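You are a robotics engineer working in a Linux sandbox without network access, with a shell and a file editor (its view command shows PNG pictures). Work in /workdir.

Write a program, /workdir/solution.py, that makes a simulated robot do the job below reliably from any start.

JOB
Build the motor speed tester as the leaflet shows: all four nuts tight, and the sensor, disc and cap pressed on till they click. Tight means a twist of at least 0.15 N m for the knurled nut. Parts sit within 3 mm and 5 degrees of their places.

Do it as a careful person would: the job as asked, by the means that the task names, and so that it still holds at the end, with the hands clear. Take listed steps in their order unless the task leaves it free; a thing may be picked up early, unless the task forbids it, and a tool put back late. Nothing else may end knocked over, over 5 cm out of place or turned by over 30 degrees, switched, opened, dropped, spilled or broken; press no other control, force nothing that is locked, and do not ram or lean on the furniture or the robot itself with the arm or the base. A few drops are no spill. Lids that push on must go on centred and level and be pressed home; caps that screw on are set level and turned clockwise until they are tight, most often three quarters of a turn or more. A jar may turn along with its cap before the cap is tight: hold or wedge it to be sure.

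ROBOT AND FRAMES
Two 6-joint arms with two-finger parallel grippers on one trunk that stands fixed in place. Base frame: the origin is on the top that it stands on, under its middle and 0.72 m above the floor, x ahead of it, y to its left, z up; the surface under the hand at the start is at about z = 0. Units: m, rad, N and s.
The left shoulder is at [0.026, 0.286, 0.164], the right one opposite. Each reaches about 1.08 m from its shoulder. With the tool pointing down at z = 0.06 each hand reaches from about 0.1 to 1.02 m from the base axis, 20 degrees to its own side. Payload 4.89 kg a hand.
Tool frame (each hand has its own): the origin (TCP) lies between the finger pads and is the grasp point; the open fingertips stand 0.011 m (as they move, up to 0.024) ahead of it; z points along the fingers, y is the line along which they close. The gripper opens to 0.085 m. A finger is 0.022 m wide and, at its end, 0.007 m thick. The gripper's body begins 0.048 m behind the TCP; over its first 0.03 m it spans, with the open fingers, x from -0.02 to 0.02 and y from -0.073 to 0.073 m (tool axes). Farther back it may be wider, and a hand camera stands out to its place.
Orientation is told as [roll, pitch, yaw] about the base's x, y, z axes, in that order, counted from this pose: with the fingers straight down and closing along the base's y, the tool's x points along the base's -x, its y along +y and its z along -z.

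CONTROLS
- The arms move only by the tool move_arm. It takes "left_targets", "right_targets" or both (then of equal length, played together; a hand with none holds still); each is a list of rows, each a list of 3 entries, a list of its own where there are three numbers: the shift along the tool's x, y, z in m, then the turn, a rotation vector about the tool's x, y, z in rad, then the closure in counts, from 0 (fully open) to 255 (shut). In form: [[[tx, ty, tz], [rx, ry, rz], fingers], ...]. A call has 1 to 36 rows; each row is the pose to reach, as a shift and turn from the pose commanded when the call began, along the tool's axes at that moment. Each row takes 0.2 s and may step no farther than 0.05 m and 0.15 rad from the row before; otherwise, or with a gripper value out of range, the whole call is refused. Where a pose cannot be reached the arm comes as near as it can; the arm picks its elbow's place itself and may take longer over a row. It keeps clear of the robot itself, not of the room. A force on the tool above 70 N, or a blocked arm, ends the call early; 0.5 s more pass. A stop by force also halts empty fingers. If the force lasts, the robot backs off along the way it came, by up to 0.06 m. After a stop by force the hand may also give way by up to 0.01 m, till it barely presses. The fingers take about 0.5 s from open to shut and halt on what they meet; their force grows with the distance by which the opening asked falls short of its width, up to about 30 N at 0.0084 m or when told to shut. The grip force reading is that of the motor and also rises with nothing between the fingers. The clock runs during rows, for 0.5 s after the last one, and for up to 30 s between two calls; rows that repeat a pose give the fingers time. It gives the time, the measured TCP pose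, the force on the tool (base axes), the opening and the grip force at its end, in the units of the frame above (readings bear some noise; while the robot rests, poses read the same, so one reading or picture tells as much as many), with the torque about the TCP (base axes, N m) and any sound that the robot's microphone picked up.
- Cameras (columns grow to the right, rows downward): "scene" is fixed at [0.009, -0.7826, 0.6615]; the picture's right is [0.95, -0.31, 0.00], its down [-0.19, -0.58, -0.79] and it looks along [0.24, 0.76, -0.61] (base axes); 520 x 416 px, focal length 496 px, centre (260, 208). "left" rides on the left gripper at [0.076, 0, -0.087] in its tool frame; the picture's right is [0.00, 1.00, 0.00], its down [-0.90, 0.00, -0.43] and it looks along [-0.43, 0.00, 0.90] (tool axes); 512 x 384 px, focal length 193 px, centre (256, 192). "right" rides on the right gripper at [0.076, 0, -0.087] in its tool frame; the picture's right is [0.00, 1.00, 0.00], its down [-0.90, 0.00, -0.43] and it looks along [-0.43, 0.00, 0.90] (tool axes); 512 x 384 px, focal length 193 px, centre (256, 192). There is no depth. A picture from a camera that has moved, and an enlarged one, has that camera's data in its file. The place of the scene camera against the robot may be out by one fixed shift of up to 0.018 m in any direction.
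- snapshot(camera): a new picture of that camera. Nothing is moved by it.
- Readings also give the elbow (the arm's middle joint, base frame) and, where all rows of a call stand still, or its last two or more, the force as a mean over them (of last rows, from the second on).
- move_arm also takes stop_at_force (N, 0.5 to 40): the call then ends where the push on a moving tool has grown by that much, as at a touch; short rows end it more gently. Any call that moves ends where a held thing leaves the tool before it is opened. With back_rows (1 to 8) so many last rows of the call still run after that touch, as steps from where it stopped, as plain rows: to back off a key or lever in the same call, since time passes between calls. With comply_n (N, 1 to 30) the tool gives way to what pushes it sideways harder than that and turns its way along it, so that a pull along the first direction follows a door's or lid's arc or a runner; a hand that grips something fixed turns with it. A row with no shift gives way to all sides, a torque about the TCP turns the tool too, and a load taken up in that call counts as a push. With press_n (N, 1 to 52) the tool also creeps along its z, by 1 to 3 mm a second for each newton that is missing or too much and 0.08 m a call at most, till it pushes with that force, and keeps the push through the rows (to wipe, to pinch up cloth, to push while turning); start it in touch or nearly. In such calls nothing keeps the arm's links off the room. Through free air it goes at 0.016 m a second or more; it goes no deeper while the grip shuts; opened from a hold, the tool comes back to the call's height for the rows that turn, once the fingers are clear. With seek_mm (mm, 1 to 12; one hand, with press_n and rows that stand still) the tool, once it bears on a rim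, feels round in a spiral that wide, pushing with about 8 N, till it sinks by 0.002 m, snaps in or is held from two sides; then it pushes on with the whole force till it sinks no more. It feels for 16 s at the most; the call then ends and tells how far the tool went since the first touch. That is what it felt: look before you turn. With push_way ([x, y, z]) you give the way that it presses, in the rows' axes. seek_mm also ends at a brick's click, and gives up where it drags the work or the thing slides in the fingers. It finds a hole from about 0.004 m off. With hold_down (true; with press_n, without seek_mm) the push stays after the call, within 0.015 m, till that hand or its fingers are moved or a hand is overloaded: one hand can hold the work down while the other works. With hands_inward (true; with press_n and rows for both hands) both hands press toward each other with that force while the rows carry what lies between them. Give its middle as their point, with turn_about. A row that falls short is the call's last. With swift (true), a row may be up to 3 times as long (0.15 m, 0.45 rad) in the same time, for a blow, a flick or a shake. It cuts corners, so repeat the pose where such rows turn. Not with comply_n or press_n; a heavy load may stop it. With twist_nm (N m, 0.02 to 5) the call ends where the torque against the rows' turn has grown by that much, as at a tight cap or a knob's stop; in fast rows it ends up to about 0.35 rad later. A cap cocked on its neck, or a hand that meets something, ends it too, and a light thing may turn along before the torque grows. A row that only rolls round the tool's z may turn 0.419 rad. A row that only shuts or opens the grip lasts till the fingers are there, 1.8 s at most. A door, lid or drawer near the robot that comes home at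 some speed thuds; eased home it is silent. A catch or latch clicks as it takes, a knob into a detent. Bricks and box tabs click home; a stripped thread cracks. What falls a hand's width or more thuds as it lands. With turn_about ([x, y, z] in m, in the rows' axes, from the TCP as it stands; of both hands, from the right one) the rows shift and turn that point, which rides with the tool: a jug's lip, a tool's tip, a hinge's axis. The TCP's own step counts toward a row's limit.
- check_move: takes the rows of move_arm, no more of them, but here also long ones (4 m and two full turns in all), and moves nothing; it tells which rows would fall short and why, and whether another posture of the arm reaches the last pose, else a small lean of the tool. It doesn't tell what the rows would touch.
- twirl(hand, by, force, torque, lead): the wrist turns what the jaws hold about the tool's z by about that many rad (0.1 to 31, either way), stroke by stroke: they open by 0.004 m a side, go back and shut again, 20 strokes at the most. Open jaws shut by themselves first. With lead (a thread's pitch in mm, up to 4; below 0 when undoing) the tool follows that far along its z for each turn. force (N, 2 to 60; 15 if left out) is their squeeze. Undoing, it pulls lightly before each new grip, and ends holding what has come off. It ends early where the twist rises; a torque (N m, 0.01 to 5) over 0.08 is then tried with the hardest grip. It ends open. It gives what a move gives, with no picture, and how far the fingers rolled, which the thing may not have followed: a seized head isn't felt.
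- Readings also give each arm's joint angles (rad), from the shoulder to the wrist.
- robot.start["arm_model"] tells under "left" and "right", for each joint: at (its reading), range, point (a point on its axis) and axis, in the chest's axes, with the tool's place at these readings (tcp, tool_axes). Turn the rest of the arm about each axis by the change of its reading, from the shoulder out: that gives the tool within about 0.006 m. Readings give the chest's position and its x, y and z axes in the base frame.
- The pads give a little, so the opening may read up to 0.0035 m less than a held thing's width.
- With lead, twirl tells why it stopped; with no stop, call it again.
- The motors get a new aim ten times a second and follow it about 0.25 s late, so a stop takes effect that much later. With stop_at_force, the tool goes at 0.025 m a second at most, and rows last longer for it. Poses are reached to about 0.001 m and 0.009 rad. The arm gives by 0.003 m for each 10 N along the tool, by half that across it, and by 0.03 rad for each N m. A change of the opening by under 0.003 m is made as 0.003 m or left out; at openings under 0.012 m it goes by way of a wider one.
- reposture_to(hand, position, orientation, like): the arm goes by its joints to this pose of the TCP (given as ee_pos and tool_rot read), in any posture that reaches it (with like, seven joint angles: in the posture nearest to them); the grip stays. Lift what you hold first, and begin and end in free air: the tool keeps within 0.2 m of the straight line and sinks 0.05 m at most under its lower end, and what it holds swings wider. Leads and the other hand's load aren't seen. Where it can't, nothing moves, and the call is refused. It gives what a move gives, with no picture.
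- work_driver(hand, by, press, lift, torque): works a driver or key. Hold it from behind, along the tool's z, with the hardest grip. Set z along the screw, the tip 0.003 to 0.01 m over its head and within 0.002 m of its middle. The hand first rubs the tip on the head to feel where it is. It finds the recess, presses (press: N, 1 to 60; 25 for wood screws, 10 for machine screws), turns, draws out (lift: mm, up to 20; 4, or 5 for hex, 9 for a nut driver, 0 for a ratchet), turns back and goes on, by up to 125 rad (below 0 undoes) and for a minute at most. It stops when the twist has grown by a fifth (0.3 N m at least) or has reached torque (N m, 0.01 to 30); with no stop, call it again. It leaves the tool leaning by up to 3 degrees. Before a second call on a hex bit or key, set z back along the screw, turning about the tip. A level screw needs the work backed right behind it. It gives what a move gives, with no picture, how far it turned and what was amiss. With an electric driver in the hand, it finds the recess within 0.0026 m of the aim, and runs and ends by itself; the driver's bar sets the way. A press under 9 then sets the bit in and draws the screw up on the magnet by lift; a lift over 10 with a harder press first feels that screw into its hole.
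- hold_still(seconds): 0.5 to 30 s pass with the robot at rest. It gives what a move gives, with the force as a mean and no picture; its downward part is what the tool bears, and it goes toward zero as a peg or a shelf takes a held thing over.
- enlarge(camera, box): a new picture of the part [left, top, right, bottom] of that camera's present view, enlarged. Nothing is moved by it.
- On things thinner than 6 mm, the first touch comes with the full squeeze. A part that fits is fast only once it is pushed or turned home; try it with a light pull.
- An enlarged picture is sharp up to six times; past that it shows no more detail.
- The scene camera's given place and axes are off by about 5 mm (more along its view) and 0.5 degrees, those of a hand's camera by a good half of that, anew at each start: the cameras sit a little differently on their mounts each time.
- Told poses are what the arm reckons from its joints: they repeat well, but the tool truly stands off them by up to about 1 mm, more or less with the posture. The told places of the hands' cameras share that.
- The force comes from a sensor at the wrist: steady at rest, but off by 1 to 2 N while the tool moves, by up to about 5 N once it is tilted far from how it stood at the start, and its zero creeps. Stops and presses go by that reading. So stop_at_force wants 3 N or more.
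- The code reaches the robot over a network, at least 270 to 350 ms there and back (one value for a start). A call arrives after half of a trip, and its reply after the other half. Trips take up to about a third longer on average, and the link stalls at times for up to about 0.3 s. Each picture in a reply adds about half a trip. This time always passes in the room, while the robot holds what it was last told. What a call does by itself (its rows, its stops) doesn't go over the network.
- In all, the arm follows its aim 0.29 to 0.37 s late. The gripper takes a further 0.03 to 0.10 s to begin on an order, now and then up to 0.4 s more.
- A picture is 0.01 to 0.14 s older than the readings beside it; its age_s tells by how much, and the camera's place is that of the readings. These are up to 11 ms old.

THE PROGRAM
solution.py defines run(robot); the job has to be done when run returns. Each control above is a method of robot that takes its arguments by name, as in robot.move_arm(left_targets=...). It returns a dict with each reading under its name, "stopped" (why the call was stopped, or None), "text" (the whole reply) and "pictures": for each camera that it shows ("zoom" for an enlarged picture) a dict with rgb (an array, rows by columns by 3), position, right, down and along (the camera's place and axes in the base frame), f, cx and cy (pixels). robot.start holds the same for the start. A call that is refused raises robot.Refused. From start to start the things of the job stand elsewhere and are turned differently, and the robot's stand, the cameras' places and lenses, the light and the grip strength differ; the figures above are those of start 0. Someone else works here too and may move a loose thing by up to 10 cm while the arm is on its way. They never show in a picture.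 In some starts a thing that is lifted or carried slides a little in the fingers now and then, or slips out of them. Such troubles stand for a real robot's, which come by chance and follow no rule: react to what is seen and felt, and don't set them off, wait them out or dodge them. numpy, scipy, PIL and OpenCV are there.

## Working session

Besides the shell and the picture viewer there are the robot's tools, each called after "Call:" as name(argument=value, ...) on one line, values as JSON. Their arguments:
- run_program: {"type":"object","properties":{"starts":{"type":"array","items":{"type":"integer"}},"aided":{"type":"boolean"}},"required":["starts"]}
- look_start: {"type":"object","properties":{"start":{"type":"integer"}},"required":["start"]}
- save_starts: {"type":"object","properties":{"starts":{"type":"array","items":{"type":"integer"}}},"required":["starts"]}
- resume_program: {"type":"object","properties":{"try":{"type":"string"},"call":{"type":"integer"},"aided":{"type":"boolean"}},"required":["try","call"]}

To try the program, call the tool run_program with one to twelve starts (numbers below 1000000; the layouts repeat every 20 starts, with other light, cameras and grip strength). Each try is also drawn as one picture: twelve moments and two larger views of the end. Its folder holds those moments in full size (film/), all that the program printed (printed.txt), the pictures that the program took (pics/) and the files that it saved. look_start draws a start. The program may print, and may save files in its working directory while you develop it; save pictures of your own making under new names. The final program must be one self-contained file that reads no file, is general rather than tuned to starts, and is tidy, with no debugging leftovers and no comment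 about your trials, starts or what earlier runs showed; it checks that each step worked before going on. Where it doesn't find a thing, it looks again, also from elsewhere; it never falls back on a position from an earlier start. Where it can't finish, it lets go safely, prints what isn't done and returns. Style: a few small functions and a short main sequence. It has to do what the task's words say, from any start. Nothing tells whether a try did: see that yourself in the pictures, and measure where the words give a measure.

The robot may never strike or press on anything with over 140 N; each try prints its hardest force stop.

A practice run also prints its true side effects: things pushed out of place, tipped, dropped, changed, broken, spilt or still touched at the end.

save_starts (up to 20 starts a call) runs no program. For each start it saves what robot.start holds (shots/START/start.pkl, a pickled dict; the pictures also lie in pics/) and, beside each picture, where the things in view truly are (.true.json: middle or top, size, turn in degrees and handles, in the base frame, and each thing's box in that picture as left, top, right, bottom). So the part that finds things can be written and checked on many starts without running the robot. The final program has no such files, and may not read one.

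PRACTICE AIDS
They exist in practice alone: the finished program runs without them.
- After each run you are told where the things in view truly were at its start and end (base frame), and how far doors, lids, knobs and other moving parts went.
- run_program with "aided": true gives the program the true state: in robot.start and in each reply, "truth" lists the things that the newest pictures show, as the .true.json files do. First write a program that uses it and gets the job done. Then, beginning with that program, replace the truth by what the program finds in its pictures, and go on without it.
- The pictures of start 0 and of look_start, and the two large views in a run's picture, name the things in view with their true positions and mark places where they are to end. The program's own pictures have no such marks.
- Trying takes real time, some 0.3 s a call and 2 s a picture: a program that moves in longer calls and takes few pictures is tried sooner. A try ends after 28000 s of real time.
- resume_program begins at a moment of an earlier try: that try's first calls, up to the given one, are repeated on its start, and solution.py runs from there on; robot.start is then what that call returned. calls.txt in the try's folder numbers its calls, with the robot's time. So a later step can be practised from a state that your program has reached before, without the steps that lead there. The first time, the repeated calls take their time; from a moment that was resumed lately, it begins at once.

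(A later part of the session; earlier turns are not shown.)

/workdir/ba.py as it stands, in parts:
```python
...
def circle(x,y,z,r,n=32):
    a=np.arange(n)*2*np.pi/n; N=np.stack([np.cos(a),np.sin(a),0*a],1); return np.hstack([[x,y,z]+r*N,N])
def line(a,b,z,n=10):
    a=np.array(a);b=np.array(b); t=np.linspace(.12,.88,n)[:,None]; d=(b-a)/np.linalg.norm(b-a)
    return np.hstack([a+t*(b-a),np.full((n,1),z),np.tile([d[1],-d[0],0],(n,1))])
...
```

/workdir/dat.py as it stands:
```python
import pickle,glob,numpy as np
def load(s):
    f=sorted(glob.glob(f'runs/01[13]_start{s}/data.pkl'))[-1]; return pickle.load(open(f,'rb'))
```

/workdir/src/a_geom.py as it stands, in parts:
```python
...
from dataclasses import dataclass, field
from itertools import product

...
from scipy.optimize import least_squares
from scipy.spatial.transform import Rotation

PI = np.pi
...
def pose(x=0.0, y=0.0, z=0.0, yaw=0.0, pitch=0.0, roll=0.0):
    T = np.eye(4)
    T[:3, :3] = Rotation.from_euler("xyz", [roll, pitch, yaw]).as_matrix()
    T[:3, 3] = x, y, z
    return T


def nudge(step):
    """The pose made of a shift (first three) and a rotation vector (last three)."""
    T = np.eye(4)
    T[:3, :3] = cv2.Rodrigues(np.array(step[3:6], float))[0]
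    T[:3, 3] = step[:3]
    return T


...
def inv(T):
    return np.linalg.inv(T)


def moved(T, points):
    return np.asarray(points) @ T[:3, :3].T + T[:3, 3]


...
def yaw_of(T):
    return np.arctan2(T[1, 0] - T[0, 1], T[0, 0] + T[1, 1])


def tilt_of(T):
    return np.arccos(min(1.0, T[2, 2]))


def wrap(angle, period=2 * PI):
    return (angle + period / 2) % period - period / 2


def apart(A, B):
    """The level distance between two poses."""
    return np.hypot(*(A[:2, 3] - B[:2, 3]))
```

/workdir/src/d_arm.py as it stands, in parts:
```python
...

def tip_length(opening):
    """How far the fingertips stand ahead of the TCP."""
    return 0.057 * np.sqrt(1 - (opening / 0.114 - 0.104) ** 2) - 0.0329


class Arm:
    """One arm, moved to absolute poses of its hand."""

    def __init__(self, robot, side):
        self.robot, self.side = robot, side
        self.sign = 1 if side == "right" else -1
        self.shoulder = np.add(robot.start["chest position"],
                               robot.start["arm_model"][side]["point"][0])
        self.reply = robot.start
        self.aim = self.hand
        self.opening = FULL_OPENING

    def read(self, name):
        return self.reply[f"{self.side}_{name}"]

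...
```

View /workdir/pics/g.png

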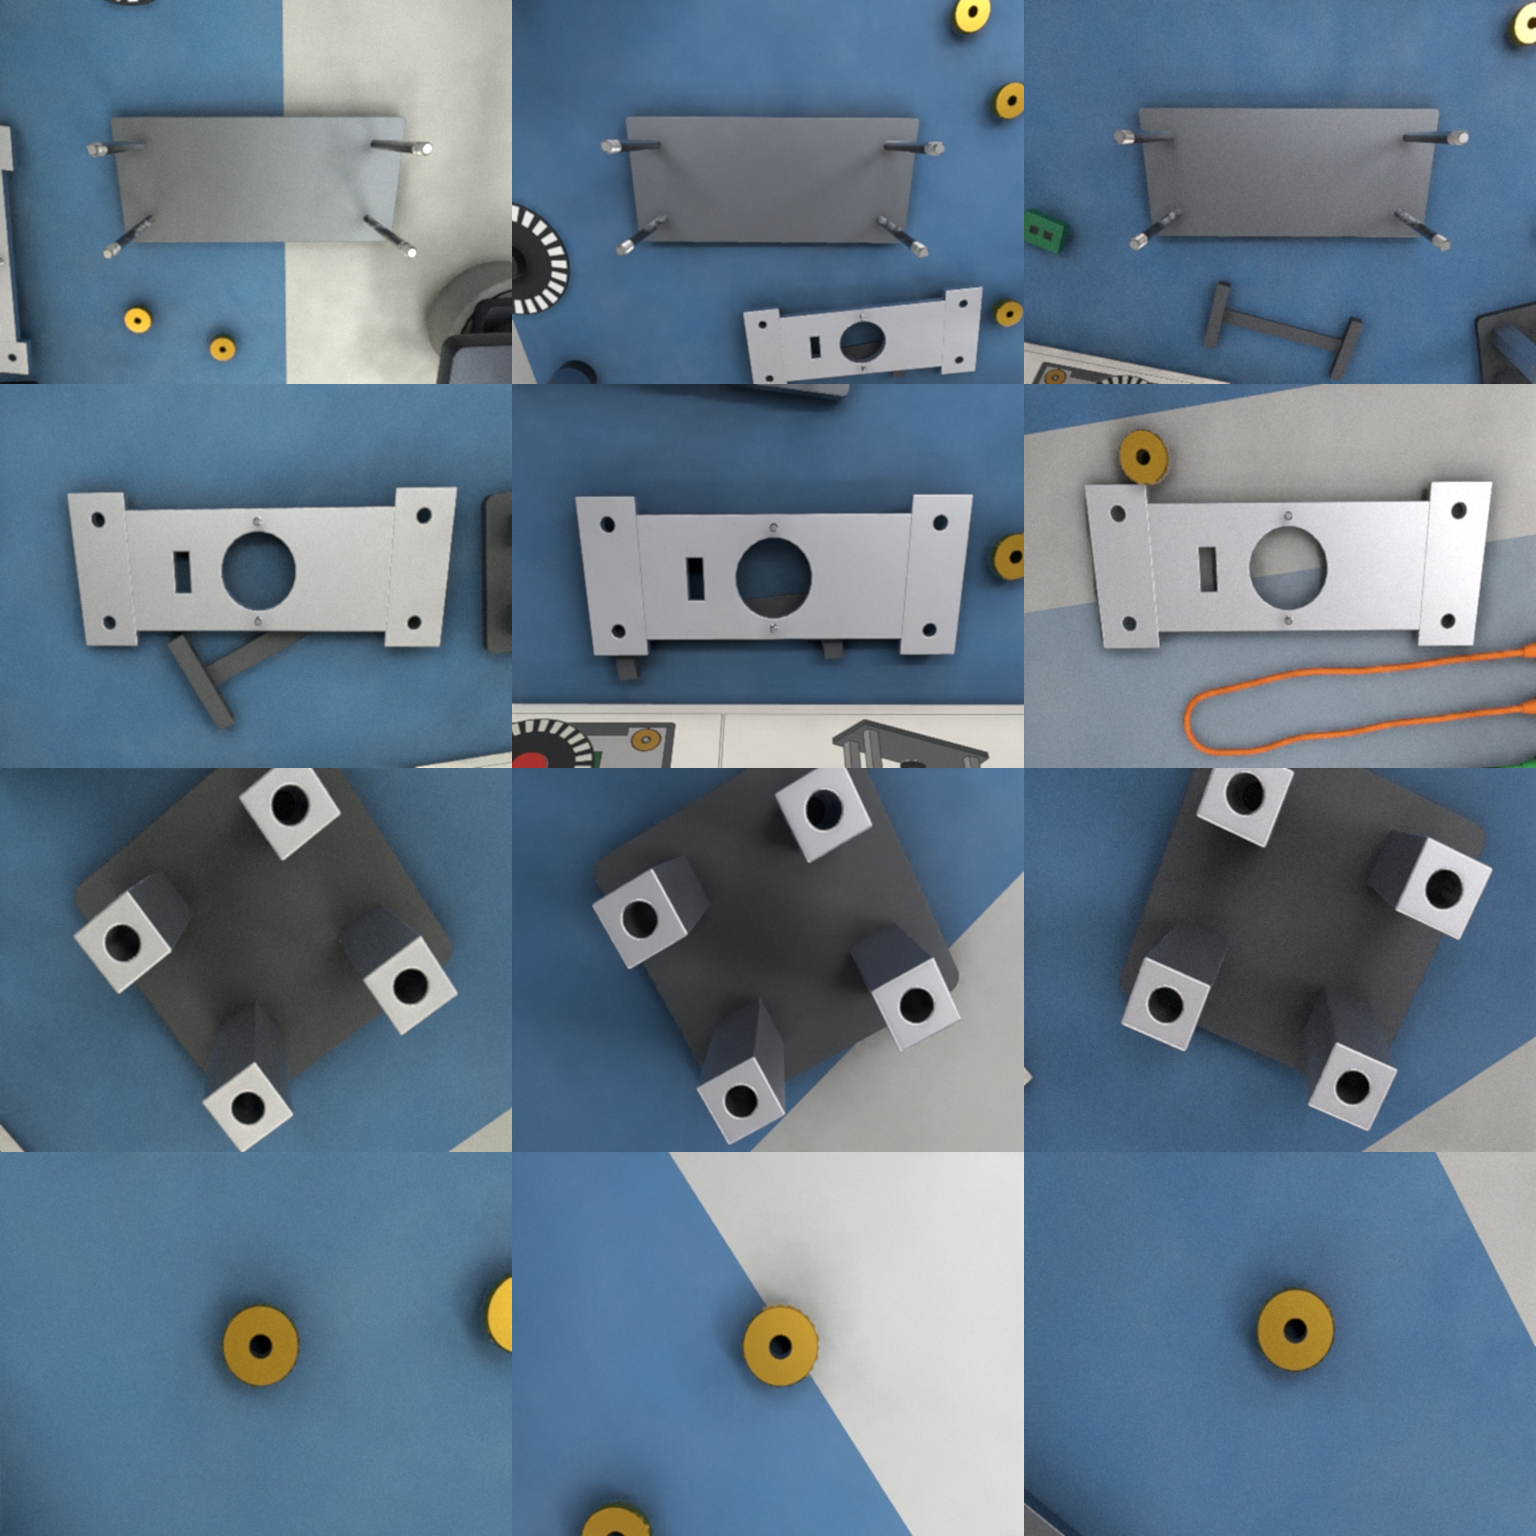

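```bash
cd /workdir; cat > src/b_shapes.py <<'E'


# ---------------------------------------------------------------- shapes (drawn in mm)

def ring(radius, x=0, y=0, sides=32):
    angles = np.linspace(0, 2 * PI, sides, endpoint=False)
    return [x, y] + radius / np.cos(PI / sides) * np.c_[np.cos(angles), np.sin(angles)]


def oblong(half_x, half_y, x=0, y=0):
    return [x, y] + np.array([(-1, -1), (1, -1), (1, 1), (-1, 1)]) * [half_x, half_y]


def wrapped(*outlines):
    points = np.vstack(outlines)
    return points[ConvexHull(points).vertices]


def rim(outline, z):
    return np.c_[outline, np.full(len(outline), z)]


def prism(outline, low, high):
    return np.r_[rim(outline, low), rim(outline, high)]


def dotted(starts, ends, spacing):
    """Points along the given lines, and the direction of the line at each."""
    points, ways = [np.zeros((0, 3))], [np.zeros((0, 3))]
    for a, b in zip(starts, ends):
        length = np.linalg.norm(b - a)
        count = max(1, round(length / spacing))
        points.append(np.linspace(a, b, 2 * count + 1)[1::2])
        ways.append(np.tile((b - a) / length, (count, 1)))
    return np.vstack(points) / 1000, np.vstack(ways)


class Shape:
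    """Convex blocks that fill a thing, and the closed outlines that a picture shows of it."""

    def __init__(self, name, blocks, outlines=(), spacing=3, period=0.0, hue=None):
        self.name, self.period, self.hue = name, period, hue
        hulls = [ConvexHull(block) for block in blocks]
        self.blocks = [hull.points[hull.vertices] / 1000 for hull in hulls]
        self.walls = [np.unique(hull.equations.round(5), axis=0) / [1, 1, 1, 1000] for hull in hulls]
        seams = np.vstack([hull.points[hull.simplices[:, [0, 1, 1, 2, 2, 0]].reshape(-1, 2)]
                           for hull in hulls])
        skin = np.vstack([dotted(seams[:, 0], seams[:, 1], 5)[0], *self.blocks])
        self.skin = skin[np.unique((skin / 0.003).round(), axis=0, return_index=True)[1]]
        self.radius = np.hypot(*skin[:, :2].T).max()
        self.height = skin[:, 2].max()
        self.edges, self.ways = dotted([p for loop in outlines for p in loop],
                                       [p for loop in outlines for p in np.roll(loop, -1, 0)], spacing)

    def distance(self, points):
        """How far points (in the shape's own axes) lie outside it, at the least."""
        return np.min([(points @ w[:, :3].T + w[:, 3]).max(-1) for w in self.walls], axis=0)


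@dataclass(eq=False)
class Thing:
    shape: Shape
    pose: np.ndarray
    score: float = 0.0

    def gap(self, other):
        rough = apart(self.pose, other.pose) - self.shape.radius - other.shape.radius
        if rough > 0.03 + 0.2 * (tilt_of(self.pose) + tilt_of(other.pose)):
            return 0.03
        T = inv(self.pose) @ other.pose
        return min(0.03, self.shape.distance(moved(T, other.shape.skin)).min(),
                   other.shape.distance(moved(inv(T), self.shape.skin)).min())

    def hides(self, points, eye):
        """Which of the points this thing hides from the eye."""
        points, eye = moved(inv(self.pose), points), moved(inv(self.pose), eye)
        hidden = np.zeros(len(points), bool)
        for walls in self.shape.walls:
            start = points @ walls[:, :3].T + walls[:, 3] + 0.0003
            rise = (eye - points) @ walls[:, :3].T + 1e-12
            enter = np.where(rise < 0, -start / rise, 0).max(1)
            leave = np.where(rise > 0, -start / rise, 1).min(1)
            hidden |= np.maximum(enter, 0) < leave
        return hidden


def gap(these, those):
    return min([a.gap(b) for a in these for b in those], default=0.03)


def stripe(index):
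    angles = (index + 0.75) * PI / 12 + np.array([-1, -1, 1, 1]) * 0.0675
    return np.c_[np.cos(angles), np.sin(angles)] * np.array([33, 44.25, 44.25, 33])[:, None]


def flattened(outline, flat):
    """A round outline with a flat on its +y side."""
    return wrapped(np.minimum(outline, [np.inf, flat]))


STUDS = [(x, y) for x in (-80, 80) for y in (-25, 25)]
RACK_PEGS = [(x, y) for x in (-22, 22) for y in (-22, 22)]
PLATE_RIM = np.array([(94, 37), (66, 37), (66, 29), (-66, 29), (-66, 37), (-94, 37)])
FLANGE = wrapped(ring(20), ring(5.5, 0, 23.5, 16), ring(5.5, 0, -23.5, 16))
POST_TOP = [rim(oblong(7.4, 7.4), 90), rim(ring(3.75, sides=16), 90)]

BASE = Shape("base",
             [prism(oblong(100, 42), 0, 12)] + [prism(ring(3, *p, 8), 12, 119) for p in STUDS],
             [rim(oblong(100, 42), 12)] + [rim(ring(2.05, *p, 12), 120) for p in STUDS],
             spacing=5, period=PI)
RACK = Shape("post rack",
             [prism(oblong(40, 40), 0, 8), prism(oblong(25, 25), 8, 26)],
             [rim(oblong(40, 40), 8)] + [loop + (*p, 8) for p in RACK_PEGS for loop in POST_TOP],
             period=PI / 2)
POST = Shape("post", [prism(oblong(7.5, 7.5), 0, 90)], POST_TOP, spacing=1.5, period=PI / 2)
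PLATE = Shape("top plate",
              [prism(oblong(66, 29), 0, 8), prism(oblong(14, 37, 80), 0, 8),
               prism(oblong(14, 37, -80), 0, 8), prism(oblong(2, 26), 8, 15)],
              [rim(np.r_[PLATE_RIM, -PLATE_RIM], 8), rim(ring(19.1), 8),
               rim(oblong(4.3, 10.3, -39), 8)] + [rim(ring(3.65, *p, 12), 8) for p in STUDS],
              spacing=4, period=2 * PI)
NUT = Shape("nut", [prism(ring(11, sides=16), 0, 14)],
            [rim(ring(10.25), 14), rim(ring(3.3, sides=16), 14)], hue=42)
MOTOR = Shape("motor",
              [prism(ring(18, sides=16), 0, 71), prism(FLANGE, 71, 76),
               prism(ring(7.75, sides=12), 76, 88), prism(ring(5, sides=12), 88, 117)],
              [rim(FLANGE, 76), rim(ring(2.4, 0, 23.5, 12), 76), rim(ring(2.4, 0, -23.5, 12), 76),
               rim(ring(7.75, sides=24), 88)], period=PI)
SENSOR = Shape("sensor", [prism(oblong(11, 14), 7, 19), prism(oblong(4, 10), 0, 7)],
               [rim(oblong(11, 14), 19), rim(oblong(3, 3, 0, 5), 20), rim(oblong(3, 3, 0, -5), 20)],
               spacing=2, period=PI, hue=145)
DISC = Shape("disc", [prism(ring(46, sides=24), 0, 3.7), prism(ring(12.5, sides=16), 3.7, 18)],
             [rim(stripe(k), 3.7) for k in range(24)], spacing=6, period=PI / 12)
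CAP = Shape("cap", [prism(ring(13, sides=16), 0, 18)], [rim(ring(12.5), 18)], hue=0)
LEAFLET = Shape("leaflet",
                [np.array([(x, y, z) for y in (-210, 210) for x, z in ((0, 0), (193, 265), (193, 0))])],
                [np.array([(0, -210, 0), (0, 210, 0), (193, 210, 265), (193, -210, 265)])], spacing=10)
E
cat > src/c_vision.py <<'E'


# ---------------------------------------------------------------- pictures

class View:
    """A picture and its camera. The mount is the camera's error, shared by all its pictures."""

    def __init__(self, picture, mount, cover=()):
        self.told = np.eye(4)
        self.told[:3] = np.transpose([picture[k] for k in ("right", "down", "along", "position")])
        self.mount, self.focal, self.middle = mount, picture["f"], (picture["cx"], picture["cy"])
        self.colour = cv2.GaussianBlur(np.float32(picture["rgb"]), (0, 0), 0.8)
        tone = np.log(self.colour + 20)
        self.tone = 2 * tone - tone.mean(2, keepdims=True)
        self.clear = np.pad(np.ones(np.subtract(tone.shape[:2], 6), np.float32), 3)
        for thing in cover:
            for block in thing.shape.blocks:
                points = moved(thing.pose, block)
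                if self.depth(points).min() > 0.005:
                    cv2.fillConvexPoly(self.clear, cv2.convexHull(np.int32(self.pixels(points))), 0)

    @property
    def camera(self):
        return self.told @ nudge(self.mount)

    def depth(self, points):
        return moved(inv(self.camera), points)[..., 2]

    def pixels(self, points):
        seen = moved(inv(self.camera), points)
        return seen[..., :2] / np.maximum(seen[..., 2:], 1e-3) * self.focal + self.middle

    def normals(self, points, ways):
        """Where edges lie in the picture, and the directions across them."""
        at = self.pixels(points)
        along = self.pixels(points + 1e-4 * ways) - at
        return at, along[..., ::-1] * [1, -1] / (np.linalg.norm(along, axis=-1, keepdims=True) + 1e-9)

    def visible(self, thing, others=()):
        points = moved(thing.pose, thing.shape.edges)
        seen = lookup(self.clear, self.pixels(points)[None])[0] > 0.99
        for other in (thing, *others):
            seen &= ~other.hides(points, self.camera[:3, 3])
        return seen


def lookup(image, pixels, way=cv2.INTER_LINEAR):
    return cv2.remap(image, np.float32(np.clip(pixels - 0.5, -9, 9999)), None, way)


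def edge_field(tone):
    """Each pixel's edge as a vector at twice its normal's angle, of length 0 to 1."""
    gx, gy = cv2.Sobel(tone, -1, 1, 0) / 8, cv2.Sobel(tone, -1, 0, 1) / 8
    field = np.dstack([(gx * gx - gy * gy).sum(2), 2 * (gx * gy).sum(2)])
    return field / (np.linalg.norm(field, axis=2, keepdims=True) + 0.0025)


def doubled(normals):
    x, y = normals[..., 0], normals[..., 1]
    return np.stack([x * x - y * y, 2 * x * y], -1)


def tinted(colour, hue):
    """How well colours match a strong hue (in degrees), from 0 to 1."""
    hsv = cv2.cvtColor(np.float32(colour) / 255, cv2.COLOR_RGB2HSV)
    return (np.clip(2 - abs(wrap(hsv[..., 0] - hue, 360)) / 16, 0, 1)
            * np.clip(hsv[..., 1] * 6 - 1.5, 0, 1))


# ---------------------------------------------------------------- finding things on the table

CELL = 0.002


class Survey:
    """Pictures of the table, laid out flat at any height and searched for outlines."""

    def __init__(self, views, middle, size=(0.75, 1.2)):
        self.views, self.layers = views, {}
        self.corner = np.subtract(middle, np.divide(size, 2))
        self.grid = self.corner + CELL * np.dstack(
            np.meshgrid(*(np.arange(round(s / CELL)) for s in size)))

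    def layer(self, z):
        """The edges, the colours and the part that is seen, at one height."""
        if z not in self.layers:
            points = np.dstack([self.grid, np.full(self.grid.shape[:2], z)])
            layers, total = 0, 0
            for view in self.views:
                at = view.pixels(points)
                steep = (view.camera[2, 3] - z) / np.linalg.norm(points - view.camera[:3, 3], axis=2)
                weight = np.float32(cv2.erode(lookup(view.clear, at), np.ones((5, 5))) * steep ** 8)
                both = np.dstack([edge_field(lookup(view.tone, at)), lookup(view.colour, at)])
                layers, total = layers + both * weight[..., None], total + weight
            layers /= total[..., None] + 1e-6
            self.layers[z] = layers[..., :2], layers[..., 2:], total > 0.01
        return self.layers[z]

    def match(self, shape, z, yaw):
        """How well the shape's outline fits at each place, turned so and standing at height z."""
        points = moved(pose(z=z, yaw=yaw), shape.edges)
        across = doubled(moved(pose(yaw=yaw + PI / 2), shape.ways))
        margin = int(shape.radius / CELL) + 2
        rows, columns = self.grid.shape[:2]
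        total = np.zeros((rows, columns), np.float32)
        for level in np.unique(points[:, 2].round(3)):
            field = np.pad(self.layer(level)[0].transpose(2, 0, 1), [(0, 0)] + [(margin, margin)] * 2)
            chosen = points[:, 2].round(3) == level
            cells = np.int32((points[chosen, :2] / CELL).round()) + margin
            for (i, j), weights in zip(cells, across[chosen] / len(points)):
                for plane, weight in zip(field, weights):
                    total = cv2.scaleAdd(plane[j:j + rows, i:i + columns], weight, total)
        return total

    def candidates(self, shape, count, heights=(0.0,)):
        """The likeliest places of a shape, best first."""
        turns = max(1, int(min(shape.period, PI) * shape.radius / 0.004))
        trials = list(product(heights, np.arange(turns) * min(shape.period, PI) / turns))
        best, index = np.full(self.grid.shape[:2], -1, np.float32), 0
        for k, trial in enumerate(trials):
            score = self.match(shape, *trial)
            best, index = np.maximum(best, score), np.where(score > best, k, index)
        if shape.hue is not None:
            tint = tinted(self.layer(shape.edges[0, 2].round(3))[1], shape.hue)
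            best *= np.clip(cv2.blur(tint, (7, 7)) * 1.5, 0, 1)
        found = []
        for _ in range(count):
            j, i = np.unravel_index(best.argmax(), best.shape)
            found.append(Thing(shape, pose(*self.grid[j, i], *trials[index[j, i]]), best[j, i]))
            cv2.circle(best, (i, j), int(max(0.012, 0.6 * shape.radius) / CELL), -1, -1)
        return found
E
sed -i 's/^from scipy.spatial.transform import Rotation/from scipy.spatial import ConvexHull\nfrom scipy.spatial.transform import Rotation/' src/a_geom.py
cat >> src/b_shapes.py <<'E'


@cache
def gripper(opening):
    """The hand's shape at an opening given in mm."""
    w, tip = opening / 2, -1000 * tip_length(opening / 1000)
    finger = [[(11, w, tip), (11, w + 7.5, tip), (11, w + 13, tip + 7), (11, w + 13, tip + 38),
               (11, w, tip + 38)],
              [(14, w + 8, tip + 20), (14, w + 14, tip + 20), (20, w + 34, tip + 45), (20, w, tip + 38),
               (20, 63 + w / 3, 65 + w * 0.7), (20, 30, 105), (20, 12, 60)]]
    blocks = [np.r_[np.multiply(part, [1, side, 1]), np.multiply(part, [-1, side, 1])]
              for part in finger for side in (-1, 1)]
    return Shape("hand", blocks + [
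        prism(oblong(20, 30), 49, 103), prism(oblong(37, 30), 75, 103),
        prism(ring(46, sides=12), 103, 300),
        prism(oblong(13, 18, 43), 85, 125), prism(oblong(31, 14, -68), 84, 120)])
E
python3 - <<'E'
s=open('/workdir/src/d_arm.py').read()
a=s.index('def tip_length'); b=s.index('class Arm')
f=s[a:b]; s=s[:a]+s[b:]; open('/workdir/src/d_arm.py','w').write(s)
t=open('/workdir/src/b_shapes.py').read().replace('@cache\ndef gripper',f+'@cache\ndef gripper'); open('/workdir/src/b_shapes.py','w').write(t)
g=open('/workdir/src/a_geom.py').read().replace('from itertools','from functools import cache\nfrom itertools'); open('/workdir/src/a_geom.py','w').write(g)
E
cat > lib.py <<'E'
import glob
for _f in sorted(glob.glob('/workdir/src/[a-y]_*.py')): exec(compile(open(_f).read(),_f,'exec'))
from dat import load
import pickle,time,sys
np.set_printoptions(precision=4,suppress=True,linewidth=170)
def hand_of(pic):
    C=np.eye(4); C[:3]=np.transpose([pic[k] for k in("right","down","along","position")])
    M=np.eye(4); a=np.arctan2(.43,.9); M[:3]=np.array([[0,1,0],[np.cos(a),0,np.sin(a)],[np.sin(a),0,-np.cos(a)],[-.076,0,.087]]).T
    return C@inv(M)
def mkview(pic,mount=None,w=85): return View(pic,np.zeros(6) if mount is None else mount,[Thing(gripper(w),hand_of(pic))])
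NAMES={'steel base':BASE,'top plate':PLATE,'square post':RACK,'test motor':MOTOR,'speed sensor':SENSOR,'striped disc':DISC,'shaft cap':CAP,'knurled nut':NUT}
def show(view,things,scale=1):
    im=np.uint8(view.colour[...,::-1]).copy(); im[view.clear<.5]=im[view.clear<.5]//2+np.uint8([60,0,0])
    im=cv2.resize(im,None,fx=scale,fy=scale)
    for t in things:
        vis=view.visible(t)
        for (u,v),s in zip(view.pixels(moved(t.pose,t.shape.edges)),vis):
            if s: cv2.circle(im,(int(u*scale*8-4),int(v*scale*8-4)),8,(0,0,255),-1,cv2.LINE_AA,3)
    return im
def tile(ims,n,name='pics/g.png'):
    H=max(i.shape[0] for i in ims);W=max(i.shape[1] for i in ims); ims=[np.pad(i,((0,H-i.shape[0]),(0,W-i.shape[1]),(0,0))) for i in ims]
    while len(ims)%n: ims.append(ims[0]*0)
    cv2.imwrite(name,np.vstack([np.hstack(ims[i:i+n]) for i in range(0,len(ims),n)]))
E
cat > t1.py <<'E'
from lib import *
D=load(47); V=[mkview(p) for p in D['survey']]
t=time.time(); S=Survey(V,(0.33,D['yc'])); f,c,seen=S.layer(0.014); print(time.time()-t)
a=np.uint8(c[...,::-1]); b=np.uint8(np.dstack([128+127*f[...,0],128+127*f[...,1],128+0*f[...,0]]))
tile([a,b,show(V[1],[])],3)
for sh in NAMES.values():
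    t=time.time(); C=S.candidates(sh,6 if sh is NUT else 3,(0,.012) if sh is PLATE else (0.,)); print(sh.name,len(sh.edges),len(sh.skin),round(time.time()-t,1),[(c.pose[:2,3].round(3).tolist(),round(np.degrees(yaw_of(c.pose))),round(float(c.score),2)) for c in C])
E
python3 t1.py
```

```text
0.22114014625549316
base 162 1068 1.6 [([0.361, -0.119], 89, 0.67), ([0.367, 0.447], 0, 0.43), ([0.365, 0.297], 0, 0.36)]
top plate 232 626 3.3 [([0.247, -0.067], 89, 0.88), ([0.553, -0.211], 91, 0.34), ([0.497, -0.621], 91, 0.31)]
post rack 252 372 0.6 [([0.341, 0.103], 57, 0.68), ([0.317, -0.461], 0, 0.36), ([0.363, -0.461], 0, 0.28)]
motor 96 887 0.5 [([0.591, -0.375], 98, 0.63), ([0.445, -0.547], 139, 0.46), ([0.549, -0.631], 25, 0.42)]
sensor 74 122 0.3 [([0.475, -0.199], 55, 0.62), ([0.339, -0.595], 0, 0.4), ([0.391, -0.673], 0, 0.34)]
disc 144 781 0.2 [([0.347, -0.331], 0, 0.58), ([0.449, -0.559], 10, 0.18), ([0.339, -0.491], 10, 0.15)]
cap 32 190 0.2 [([0.201, -0.233], 0, 0.93), ([0.315, -0.457], 0, 0.8), ([0.315, -0.511], 0, 0.78)]
nut 48 184 0.0 [([0.209, 0.071], 0, 0.91), ([0.513, 0.175], 0, 0.91), ([0.471, 0.031], 0, 0.9), ([0.207, 0.147], 0, 0.89), ([0.455, -0.499], 0, 0.43), ([0.275, 0.337], 0, 0.4)]
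```

View /workdir/pics/g.png

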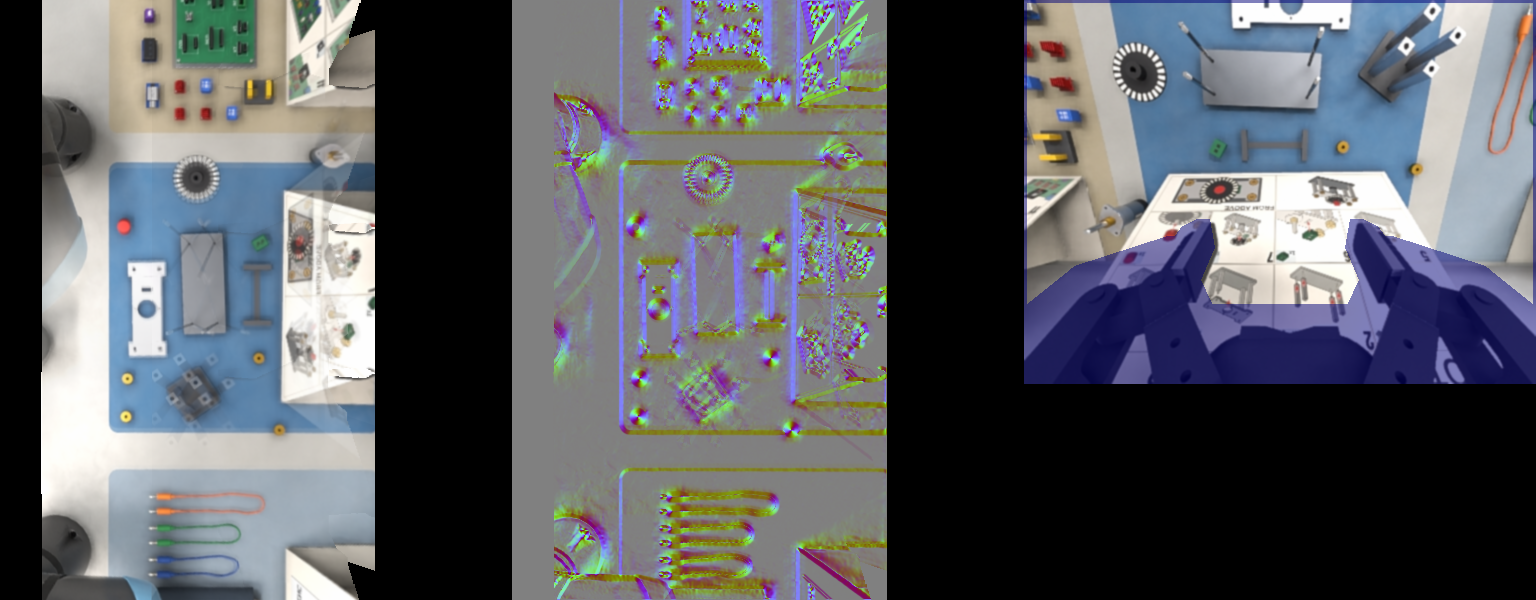

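```bash
cd /workdir; cat >> src/c_vision.py <<'E'


# ---------------------------------------------------------------- measuring things

def rate(poses, points, ways, view, blur):
    """For each pose, the sum of the edges met by an outline, and how many of its points show."""
    field = cv2.GaussianBlur(edge_field(view.tone), (0, 0), blur)
    turns = poses[:, :3, :3].transpose(0, 2, 1)
    at, across = view.normals(points @ turns + poses[:, None, :3, 3], ways @ turns)
    clear = lookup(view.clear, at)
    return ((lookup(field, at) * doubled(across)).sum(2) * clear).sum(1), clear.sum(1)


def search(thing, views, spread, others=()):
    """Move a thing to the best of many poses round it; spread bounds each of the six ways."""
    dice = np.random.default_rng(0)
    best = thing.pose
    for scale in 1.0, 0.4, 0.15:
        steps = dice.uniform(-scale, scale, (1500, 6)) * spread
        poses = np.tile(np.eye(4), (len(steps), 1, 1))
        poses[:, :3, :3], poses[:, :3, 3] = Rotation.from_rotvec(steps[:, 3:]).as_matrix(), steps[:, :3]
        poses, total = best @ poses, 0
        for view in views:
            seen = view.visible(thing, others)
            if seen.any():
                blur = 0.7 + 0.1 * scale * max(spread[:3]) * view.focal / view.depth(best[:3, 3])
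                total = total + rate(poses, thing.shape.edges[seen], thing.shape.ways[seen], view, blur)[0]
        best = poses[np.argmax(total)]
    thing.pose = best


def nearest_edges(view, points, ways, reach):
    """The picture's edge next to each point: its place, its normal and whether there is one."""
    at, across = view.normals(points, ways)
    offsets = np.arange(-reach - 1.25, reach + 1.3, 0.25)
    tones = lookup(view.tone, at[:, None] + offsets[:, None] * across[:, None], cv2.INTER_CUBIC)
    slope = np.linalg.norm(tones[:, 8:] - tones[:, :-8], axis=2)
    before, here, after, offsets = slope[:, :-2], slope[:, 1:-1], slope[:, 2:], offsets[5:-5]
    merit = ((here >= before) & (here > after)) * here * np.exp(-(offsets / reach) ** 2)
    pick = np.arange(len(at)), merit.argmax(1)
    shift = offsets[pick[1]] + 0.125 * (after - before)[pick] / (2 * here - before - after + 1e-9)[pick]
    return at + np.clip(shift, -reach, reach)[:, None] * across, across, merit[pick] > 0.04


def snap(thing, views, spread, others=(), mount_spread=0.0):
    """Fit a thing to the edges in the pictures, and score it by the share of its outline found.

    With a mount_spread, the camera's mount is fitted along with it.
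    """
    start, mount = thing.pose, views[0].mount
    sigma = np.r_[spread, np.full(6, mount_spread)]
    state, free = np.r_[np.zeros(6), mount], sigma > 0
    shape, errors = thing.shape, np.zeros(0)

    def misfit(values):
        state[free] = values
        thing.pose, mount[:] = start @ nudge(state[:6]), state[6:]
        return np.concatenate([((view.pixels(moved(thing.pose, points)) - at) * across).sum(1)
                               for view, points, at, across in pairs] + [0.3 * values / sigma[free]])

    for slack in 0.0015, 0.001, 0.0005, 0.0003:
        pairs, shown = [], 0
        for view in views:
            seen = view.visible(thing, others)
            if seen.any():
                points, ways = shape.edges[seen], shape.ways[seen] @ thing.pose[:3, :3].T
                reach = 1 + slack * view.focal / view.depth(moved(thing.pose, points.mean(0)))
                at, across, found = nearest_edges(view, moved(thing.pose, points), ways, reach)
                pairs.append((view, points[found], at[found], across[found]))
                shown += seen.sum()
        if not pairs:
            break
        best = least_squares(misfit, state[free], loss="cauchy", f_scale=reach / 3, x_scale=1e-3)
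        errors = misfit(best.x)[:-free.sum()] / reach
    thing.score = (abs(errors) < 0.5).sum() / max(shown, 0.25 * len(shape.edges))
    return thing


def measure(thing, views, spread, others=()):
    """A copy of the thing, where the pictures show it."""
    thing = Thing(thing.shape, thing.pose)
    search(thing, views, spread, others)
    return snap(thing, views, spread, others)


def find_leaflets(views, middle):
    """The leaflets that stand behind and beside the mat."""
    places = np.array(list(product(np.arange(0.35, 0.65, 0.005), middle + np.arange(-0.8, 0.8, 0.01))))
    poses = np.tile(np.eye(4), (len(places), 1, 1))
    poses[:, :2, 3] = places
    met, shown = np.sum([rate(poses, LEAFLET.edges[::3], LEAFLET.ways[::3], view, 1.5)
                         for view in views], axis=0)
    merit, found = met / (shown + 10), []
    while merit.max() > 0:
        best = merit.argmax()
        merit[abs(places[:, 1] - places[best, 1]) < 0.45] = 0
        found.append(measure(Thing(LEAFLET, poses[best]), views, (0.02, 0.03, 0, 0, 0, 0.07)))
    return found
E
cat > t2.py <<'E'
from lib import *
for s in map(int,sys.argv[1:]):
    D=load(s); V=[mkview(p) for p in D['survey']]
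    t=time.time(); L=find_leaflets(V,D['yc'])
    print(s,round(time.time()-t,1),[(l.pose[:2,3].round(3).tolist(),round(np.degrees(yaw_of(l.pose))),round(float(l.score),2)) for l in sorted(L,key=lambda l:l.pose[1,3])],'TRUE',sorted([(t['centre'][1],round(t['centre'][0]-.0965,3)) for t in D['truth'] if 'leaflet' in t['name']]))
E
python3 t2.py 40 41 42 43 44 45 46 47 48 > /tmp/a & python3 t2.py 49 50 51 52 53 54 55 56 57 >/tmp/b; wait; cat /tmp/a /tmp/b
```

```text
40 1.3 [([0.528, -0.707], 0, 0.69), ([0.528, -0.097], 0, 0.54), ([0.53, 0.624], 0, 0.6)] TRUE [(-0.1, 0.529)]
41 1.2 [([0.528, -0.098], 0, 0.56), ([0.543, 0.561], 0, 0.63), ([0.53, 1.225], 0, 0.65)] TRUE [(0.564, 0.542)]
42 1.3 [([0.53, -0.691], 0, 0.82), ([0.534, -0.083], -2, 0.81), ([0.528, 0.62], 0, 0.88)] TRUE [(-0.69, 0.529), (-0.086, 0.535)]
43 1.2 [([0.526, -0.791], 0, 0.78), ([0.533, -0.234], 0, 0.79), ([0.528, 0.524], 0, 0.66)] TRUE [(-0.236, 0.535)]
44 1.3 [([0.481, -0.703], 0, 0.49), ([0.488, -0.112], 1, 0.26), ([0.474, 0.622], 1, 0.51)] TRUE [(-0.69, 0.479), (-0.112, 0.489)]
45 1.2 [([0.531, -0.092], 0, 0.57), ([0.531, 0.508], 0, 0.54), ([0.531, 1.231], 0, 0.6)] TRUE [(-0.09, 0.529), (0.5, 0.529)]
46 1.3 [([0.479, -0.041], 0, 0.8), ([0.472, 0.577], 0, 0.65), ([0.482, 1.275], -1, 0.53)] TRUE [(-0.04, 0.479), (0.582, 0.472)]
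47 1.5 [([0.53, -0.688], 0, 0.6), ([0.521, -0.09], 1, 0.52), ([0.528, 0.632], 0, 0.53)] TRUE [(-0.096, 0.522)]
48 1.6 [([0.532, -0.695], 0, 0.5), ([0.533, -0.09], 1, 0.47), ([0.534, 0.621], 0, 0.59)] TRUE [(-0.086, 0.529)]
49 1.3 [([0.528, -0.698], 0, 0.6), ([0.527, -0.112], 3, 0.51), ([0.527, 0.636], 0, 0.52)] TRUE [(-0.106, 0.529)]
50 1.2 [([0.531, -0.095], 0, 0.45), ([0.533, 0.54], -2, 0.4), ([0.525, 1.229], 0, 0.62)] TRUE [(0.537, 0.533)]
51 1.2 [([0.532, -0.702], 0, 0.5), ([0.537, -0.079], 1, 0.39), ([0.527, 0.627], 0, 0.57)] TRUE [(-0.085, 0.536)]
52 1.2 [([0.533, -0.103], 0, 0.64), ([0.541, 0.496], -2, 0.74), ([0.535, 1.223], 0, 0.86)] TRUE [(0.493, 0.536)]
53 1.2 [([0.53, -0.691], 0, 0.72), ([0.529, -0.1], 0, 0.7), ([0.53, 0.62], 0, 0.88)] TRUE [(-0.1, 0.529)]
54 1.2 [([0.533, -0.092], 0, 0.76), ([0.527, 0.491], -1, 0.77), ([0.529, 1.221], 0, 0.81)] TRUE [(0.488, 0.525)]
55 1.2 [([0.531, -0.696], 0, 0.58), ([0.538, -0.072], -1, 0.54), ([0.528, 0.626], 0, 0.63)] TRUE [(-0.69, 0.529), (-0.072, 0.537)]
56 1.6 [([0.428, -0.702], 0, 0.61), ([0.436, -0.066], 0, 0.56), ([0.427, 0.626], 0, 0.73)] TRUE [(-0.69, 0.429), (-0.067, 0.438)]
57 1.5 [([0.53, -0.698], 0, 0.73), ([0.526, -0.135], 2, 0.64), ([0.532, 0.625], 0, 0.74)] TRUE [(-0.135, 0.525)]
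```

```bash
cd /workdir; cat > t3.py <<'E'
from lib import *
SP={BASE:(.006,.006,0,0,0,.05),PLATE:(.006,.006,.012,.03,.1,.05),RACK:(.006,.006,0,0,0,.1),MOTOR:(.006,.006,0,0,0,.2),SENSOR:(.006,.006,0,0,0,.3),DISC:(.006,.006,0,0,0,.13),CAP:(.006,.006,0,0,0,0),NUT:(.006,.006,0,0,0,0)}
out={}
for s in map(int,sys.argv[1:]):
    D=load(s); V=[mkview(p) for p in D['survey']]; S=Survey(V,(0.33,D['yc'])); L=find_leaflets(V,D['yc']); line=[]
    for name,sh in NAMES.items():
        C=S.candidates(sh,12 if sh is NUT else 6,(0,.012) if sh is PLATE else (0.,))
        C=[c for c in C if min(LEAFLET.distance(moved(inv(l.pose),c.pose[:3,3]+[0,0,.002])) for l in L)>0.005]
        looks=[l for l in D['looks'] if l[0]['name']==name]; sc=[];q=[]
        for t,p,z in looks:
            c=min(C,key=lambda c:np.hypot(*(c.pose[:2,3]-t['centre'][:2])))
            if np.hypot(*(c.pose[:2,3]-t['centre'][:2]))>.012: sc.append(0); continue
            sc.append(c.score); v=mkview(z); v.clear[3:-3,3:-3]=1
            m=measure(c,[v],SP[sh])
            if sh is PLATE: m=max(m,measure(Thing(sh,c.pose@pose(yaw=PI)),[v],SP[sh]),key=lambda m:m.score)
            q.append(m.score); out.setdefault(name,[]).append((s,t,z,m.pose,m.score))
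        T=[t['centre'][:2] for t in D['truth'] if t['name']==name]
        false=[c.score for c in C if T and min(np.hypot(*(c.pose[:2,3]-t)) for t in T)>.04]
        line.append(f"{sh.name[-5:]} {min(sc,default=0):.2f}/{max(false,default=0):.2f} q{min(q,default=0):.2f}")
    print(s,' | '.join(line),flush=True)
pickle.dump(out,open(f'/tmp/fit{sys.argv[1]}.pkl','wb'))
E
time (python3 t3.py 40 41 42 43 44 45 46 47 48 > /tmp/a & python3 t3.py 49 50 51 52 53 54 55 56 57 >/tmp/b; wait); cat /tmp/a /tmp/b
```

```text
40 base 0.43/0.43 q0.58 | plate 0.65/0.30 q1.00 |  rack 0.52/0.40 q0.42 | motor 0.56/0.42 q0.62 | ensor 0.60/0.40 q0.96 | disc 0.42/0.16 q0.73 | cap 0.90/0.83 q0.62 | nut 0.34/0.39 q0.38
41 base 0.54/0.41 q0.48 | plate 0.66/0.33 q0.76 |  rack 0.49/0.37 q0.41 | motor 0.46/0.43 q0.58 | ensor 0.64/0.40 q0.80 | disc 0.30/0.16 q0.76 | cap 0.89/0.82 q0.66 | nut 0.65/0.34 q0.42
42 base 0.62/0.42 q0.44 | plate 0.67/0.32 q0.82 |  rack 0.48/0.33 q0.40 | motor 0.62/0.40 q0.32 | ensor 0.39/0.40 q0.92 | disc 0.49/0.16 q0.68 | cap 0.86/0.69 q0.69 | nut 0.68/0.38 q0.60
43 base 0.63/0.49 q0.73 | plate 0.78/0.32 q0.89 |  rack 0.65/0.33 q0.43 | motor 0.55/0.42 q0.34 | ensor 0.66/0.38 q1.00 | disc 0.47/0.15 q0.80 | cap 0.95/0.77 q0.53 | nut 0.85/0.39 q0.67
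44 base 0.47/0.45 q0.50 | plate 0.72/0.29 q0.72 |  rack 0.62/0.40 q0.47 | motor 0.70/0.42 q0.97 | ensor 0.56/0.44 q0.92 | disc 0.51/0.16 q0.81 | cap 0.94/0.86 q0.53 | nut 0.74/0.37 q0.42
45 base 0.62/0.41 q0.46 | plate 0.83/0.34 q0.59 |  rack 0.64/0.31 q0.56 | motor 0.64/0.43 q0.98 | ensor 0.60/0.45 q0.92 | disc 0.56/0.16 q0.65 | cap 0.95/0.81 q0.50 | nut 0.87/0.39 q0.42
46 base 0.65/0.43 q0.74 | plate 0.84/0.30 q0.96 |  rack 0.64/0.38 q0.48 | motor 0.52/0.41 q0.54 | ensor 0.64/0.43 q0.95 | disc 0.58/0.17 q0.83 | cap 0.93/0.83 q0.53 | nut 0.83/0.39 q0.56
47 base 0.67/0.43 q0.53 | plate 0.88/0.31 q0.88 |  rack 0.68/0.36 q0.75 | motor 0.63/0.46 q0.99 | ensor 0.62/0.40 q1.00 | disc 0.58/0.18 q0.97 | cap 0.93/0.80 q0.78 | nut 0.89/0.43 q0.44
48 base 0.63/0.41 q0.73 | plate 0.78/0.33 q0.72 |  rack 0.57/0.32 q0.52 | motor 0.56/0.45 q0.70 | ensor 0.53/0.38 q1.00 | disc 0.45/0.16 q0.66 | cap 0.85/0.71 q0.62 | nut 0.67/0.38 q0.48
49 base 0.56/0.40 q0.49 | plate 0.73/0.32 q0.79 |  rack 0.56/0.40 q0.42 | motor 0.52/0.43 q0.54 | ensor 0.55/0.40 q0.76 | disc 0.38/0.17 q0.48 | cap 0.91/0.87 q0.66 | nut 0.66/0.39 q0.38
50 base 0.66/0.50 q0.62 | plate 0.78/0.31 q0.58 |  rack 0.63/0.34 q0.77 | motor 0.00/0.44 q0.96 | ensor 0.62/0.46 q1.00 | disc 0.61/0.17 q0.85 | cap 0.78/0.82 q0.59 | nut 0.52/0.41 q0.44
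51 base 0.50/0.43 q0.54 | plate 0.71/0.31 q0.68 |  rack 0.69/0.35 q0.46 | motor 0.60/0.43 q0.89 | ensor 0.57/0.44 q0.99 | disc 0.47/0.18 q0.55 | cap 0.91/0.82 q0.69 | nut 0.83/0.40 q0.38
52 base 0.67/0.46 q0.90 | plate 0.78/0.30 q0.93 |  rack 0.68/0.32 q0.83 | motor 0.00/0.42 q0.88 | ensor 0.65/0.39 q1.00 | disc 0.40/0.16 q1.00 | cap 0.95/0.76 q0.78 | nut 0.87/0.40 q0.69
53 base 0.59/0.42 q0.49 | plate 0.71/0.30 q0.75 |  rack 0.43/0.28 q0.45 | motor 0.48/0.40 q0.43 | ensor 0.52/0.35 q0.82 | disc 0.37/0.16 q0.69 | cap 0.88/0.64 q0.91 | nut 0.52/0.38 q0.69
54 base 0.56/0.46 q0.61 | plate 0.71/0.32 q0.74 |  rack 0.48/0.31 q0.51 | motor 0.40/0.42 q0.38 | ensor 0.37/0.40 q0.93 | disc 0.44/0.15 q0.68 | cap 0.84/0.67 q0.72 | nut 0.42/0.40 q0.50
55 base 0.66/0.48 q0.75 | plate 0.85/0.32 q0.98 |  rack 0.75/0.31 q0.84 | motor 0.43/0.40 q0.93 | ensor 0.54/0.40 q1.00 | disc 0.82/0.16 q0.99 | cap 0.96/0.76 q0.56 | nut 0.82/0.41 q0.65
56 base 0.67/0.40 q0.74 | plate 0.80/0.28 q0.88 |  rack 0.61/0.43 q0.48 | motor 0.49/0.42 q0.49 | ensor 0.00/0.43 q0.00 | disc 0.51/0.16 q0.76 | cap 0.94/0.82 q0.62 | nut 0.00/0.34 q0.62
57 base 0.72/0.41 q0.66 | plate 0.78/0.31 q0.81 |  rack 0.63/0.34 q0.46 | motor 0.50/0.44 q0.51 | ensor 0.50/0.40 q1.00 | disc 0.49/0.17 q0.72 | cap 0.94/0.72 q0.75 | nut 0.78/0.43 q0.56
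real	1m45.821s
user	3m27.792s
sys	0m1.624s
```

```bash
cd /workdir; cat > t4.py <<'E'
from lib import *
F={}
for f in('/tmp/fit40.pkl','/tmp/fit49.pkl'):
    for k,v in pickle.load(open(f,'rb')).items(): F.setdefault(k,[]).extend(v)
ims=[]
for a in sys.argv[1:]:
    n,s=a.split(':'); name=[k for k in NAMES if n in k][0]
    s_,t,z,P,q=min([x for x in F[name] if x[0]==int(s)],key=lambda x:x[4])
    v=mkview(z); v.clear[3:-3,3:-3]=1; ims.append(show(v,[Thing(NAMES[name],P)]))
tile(ims,3)
E
python3 t4.py base:42 post:42 motor:42 nut:40 cap:45 disc:49 plate:45 motor:54 base:44
```

```text
(no output)
```

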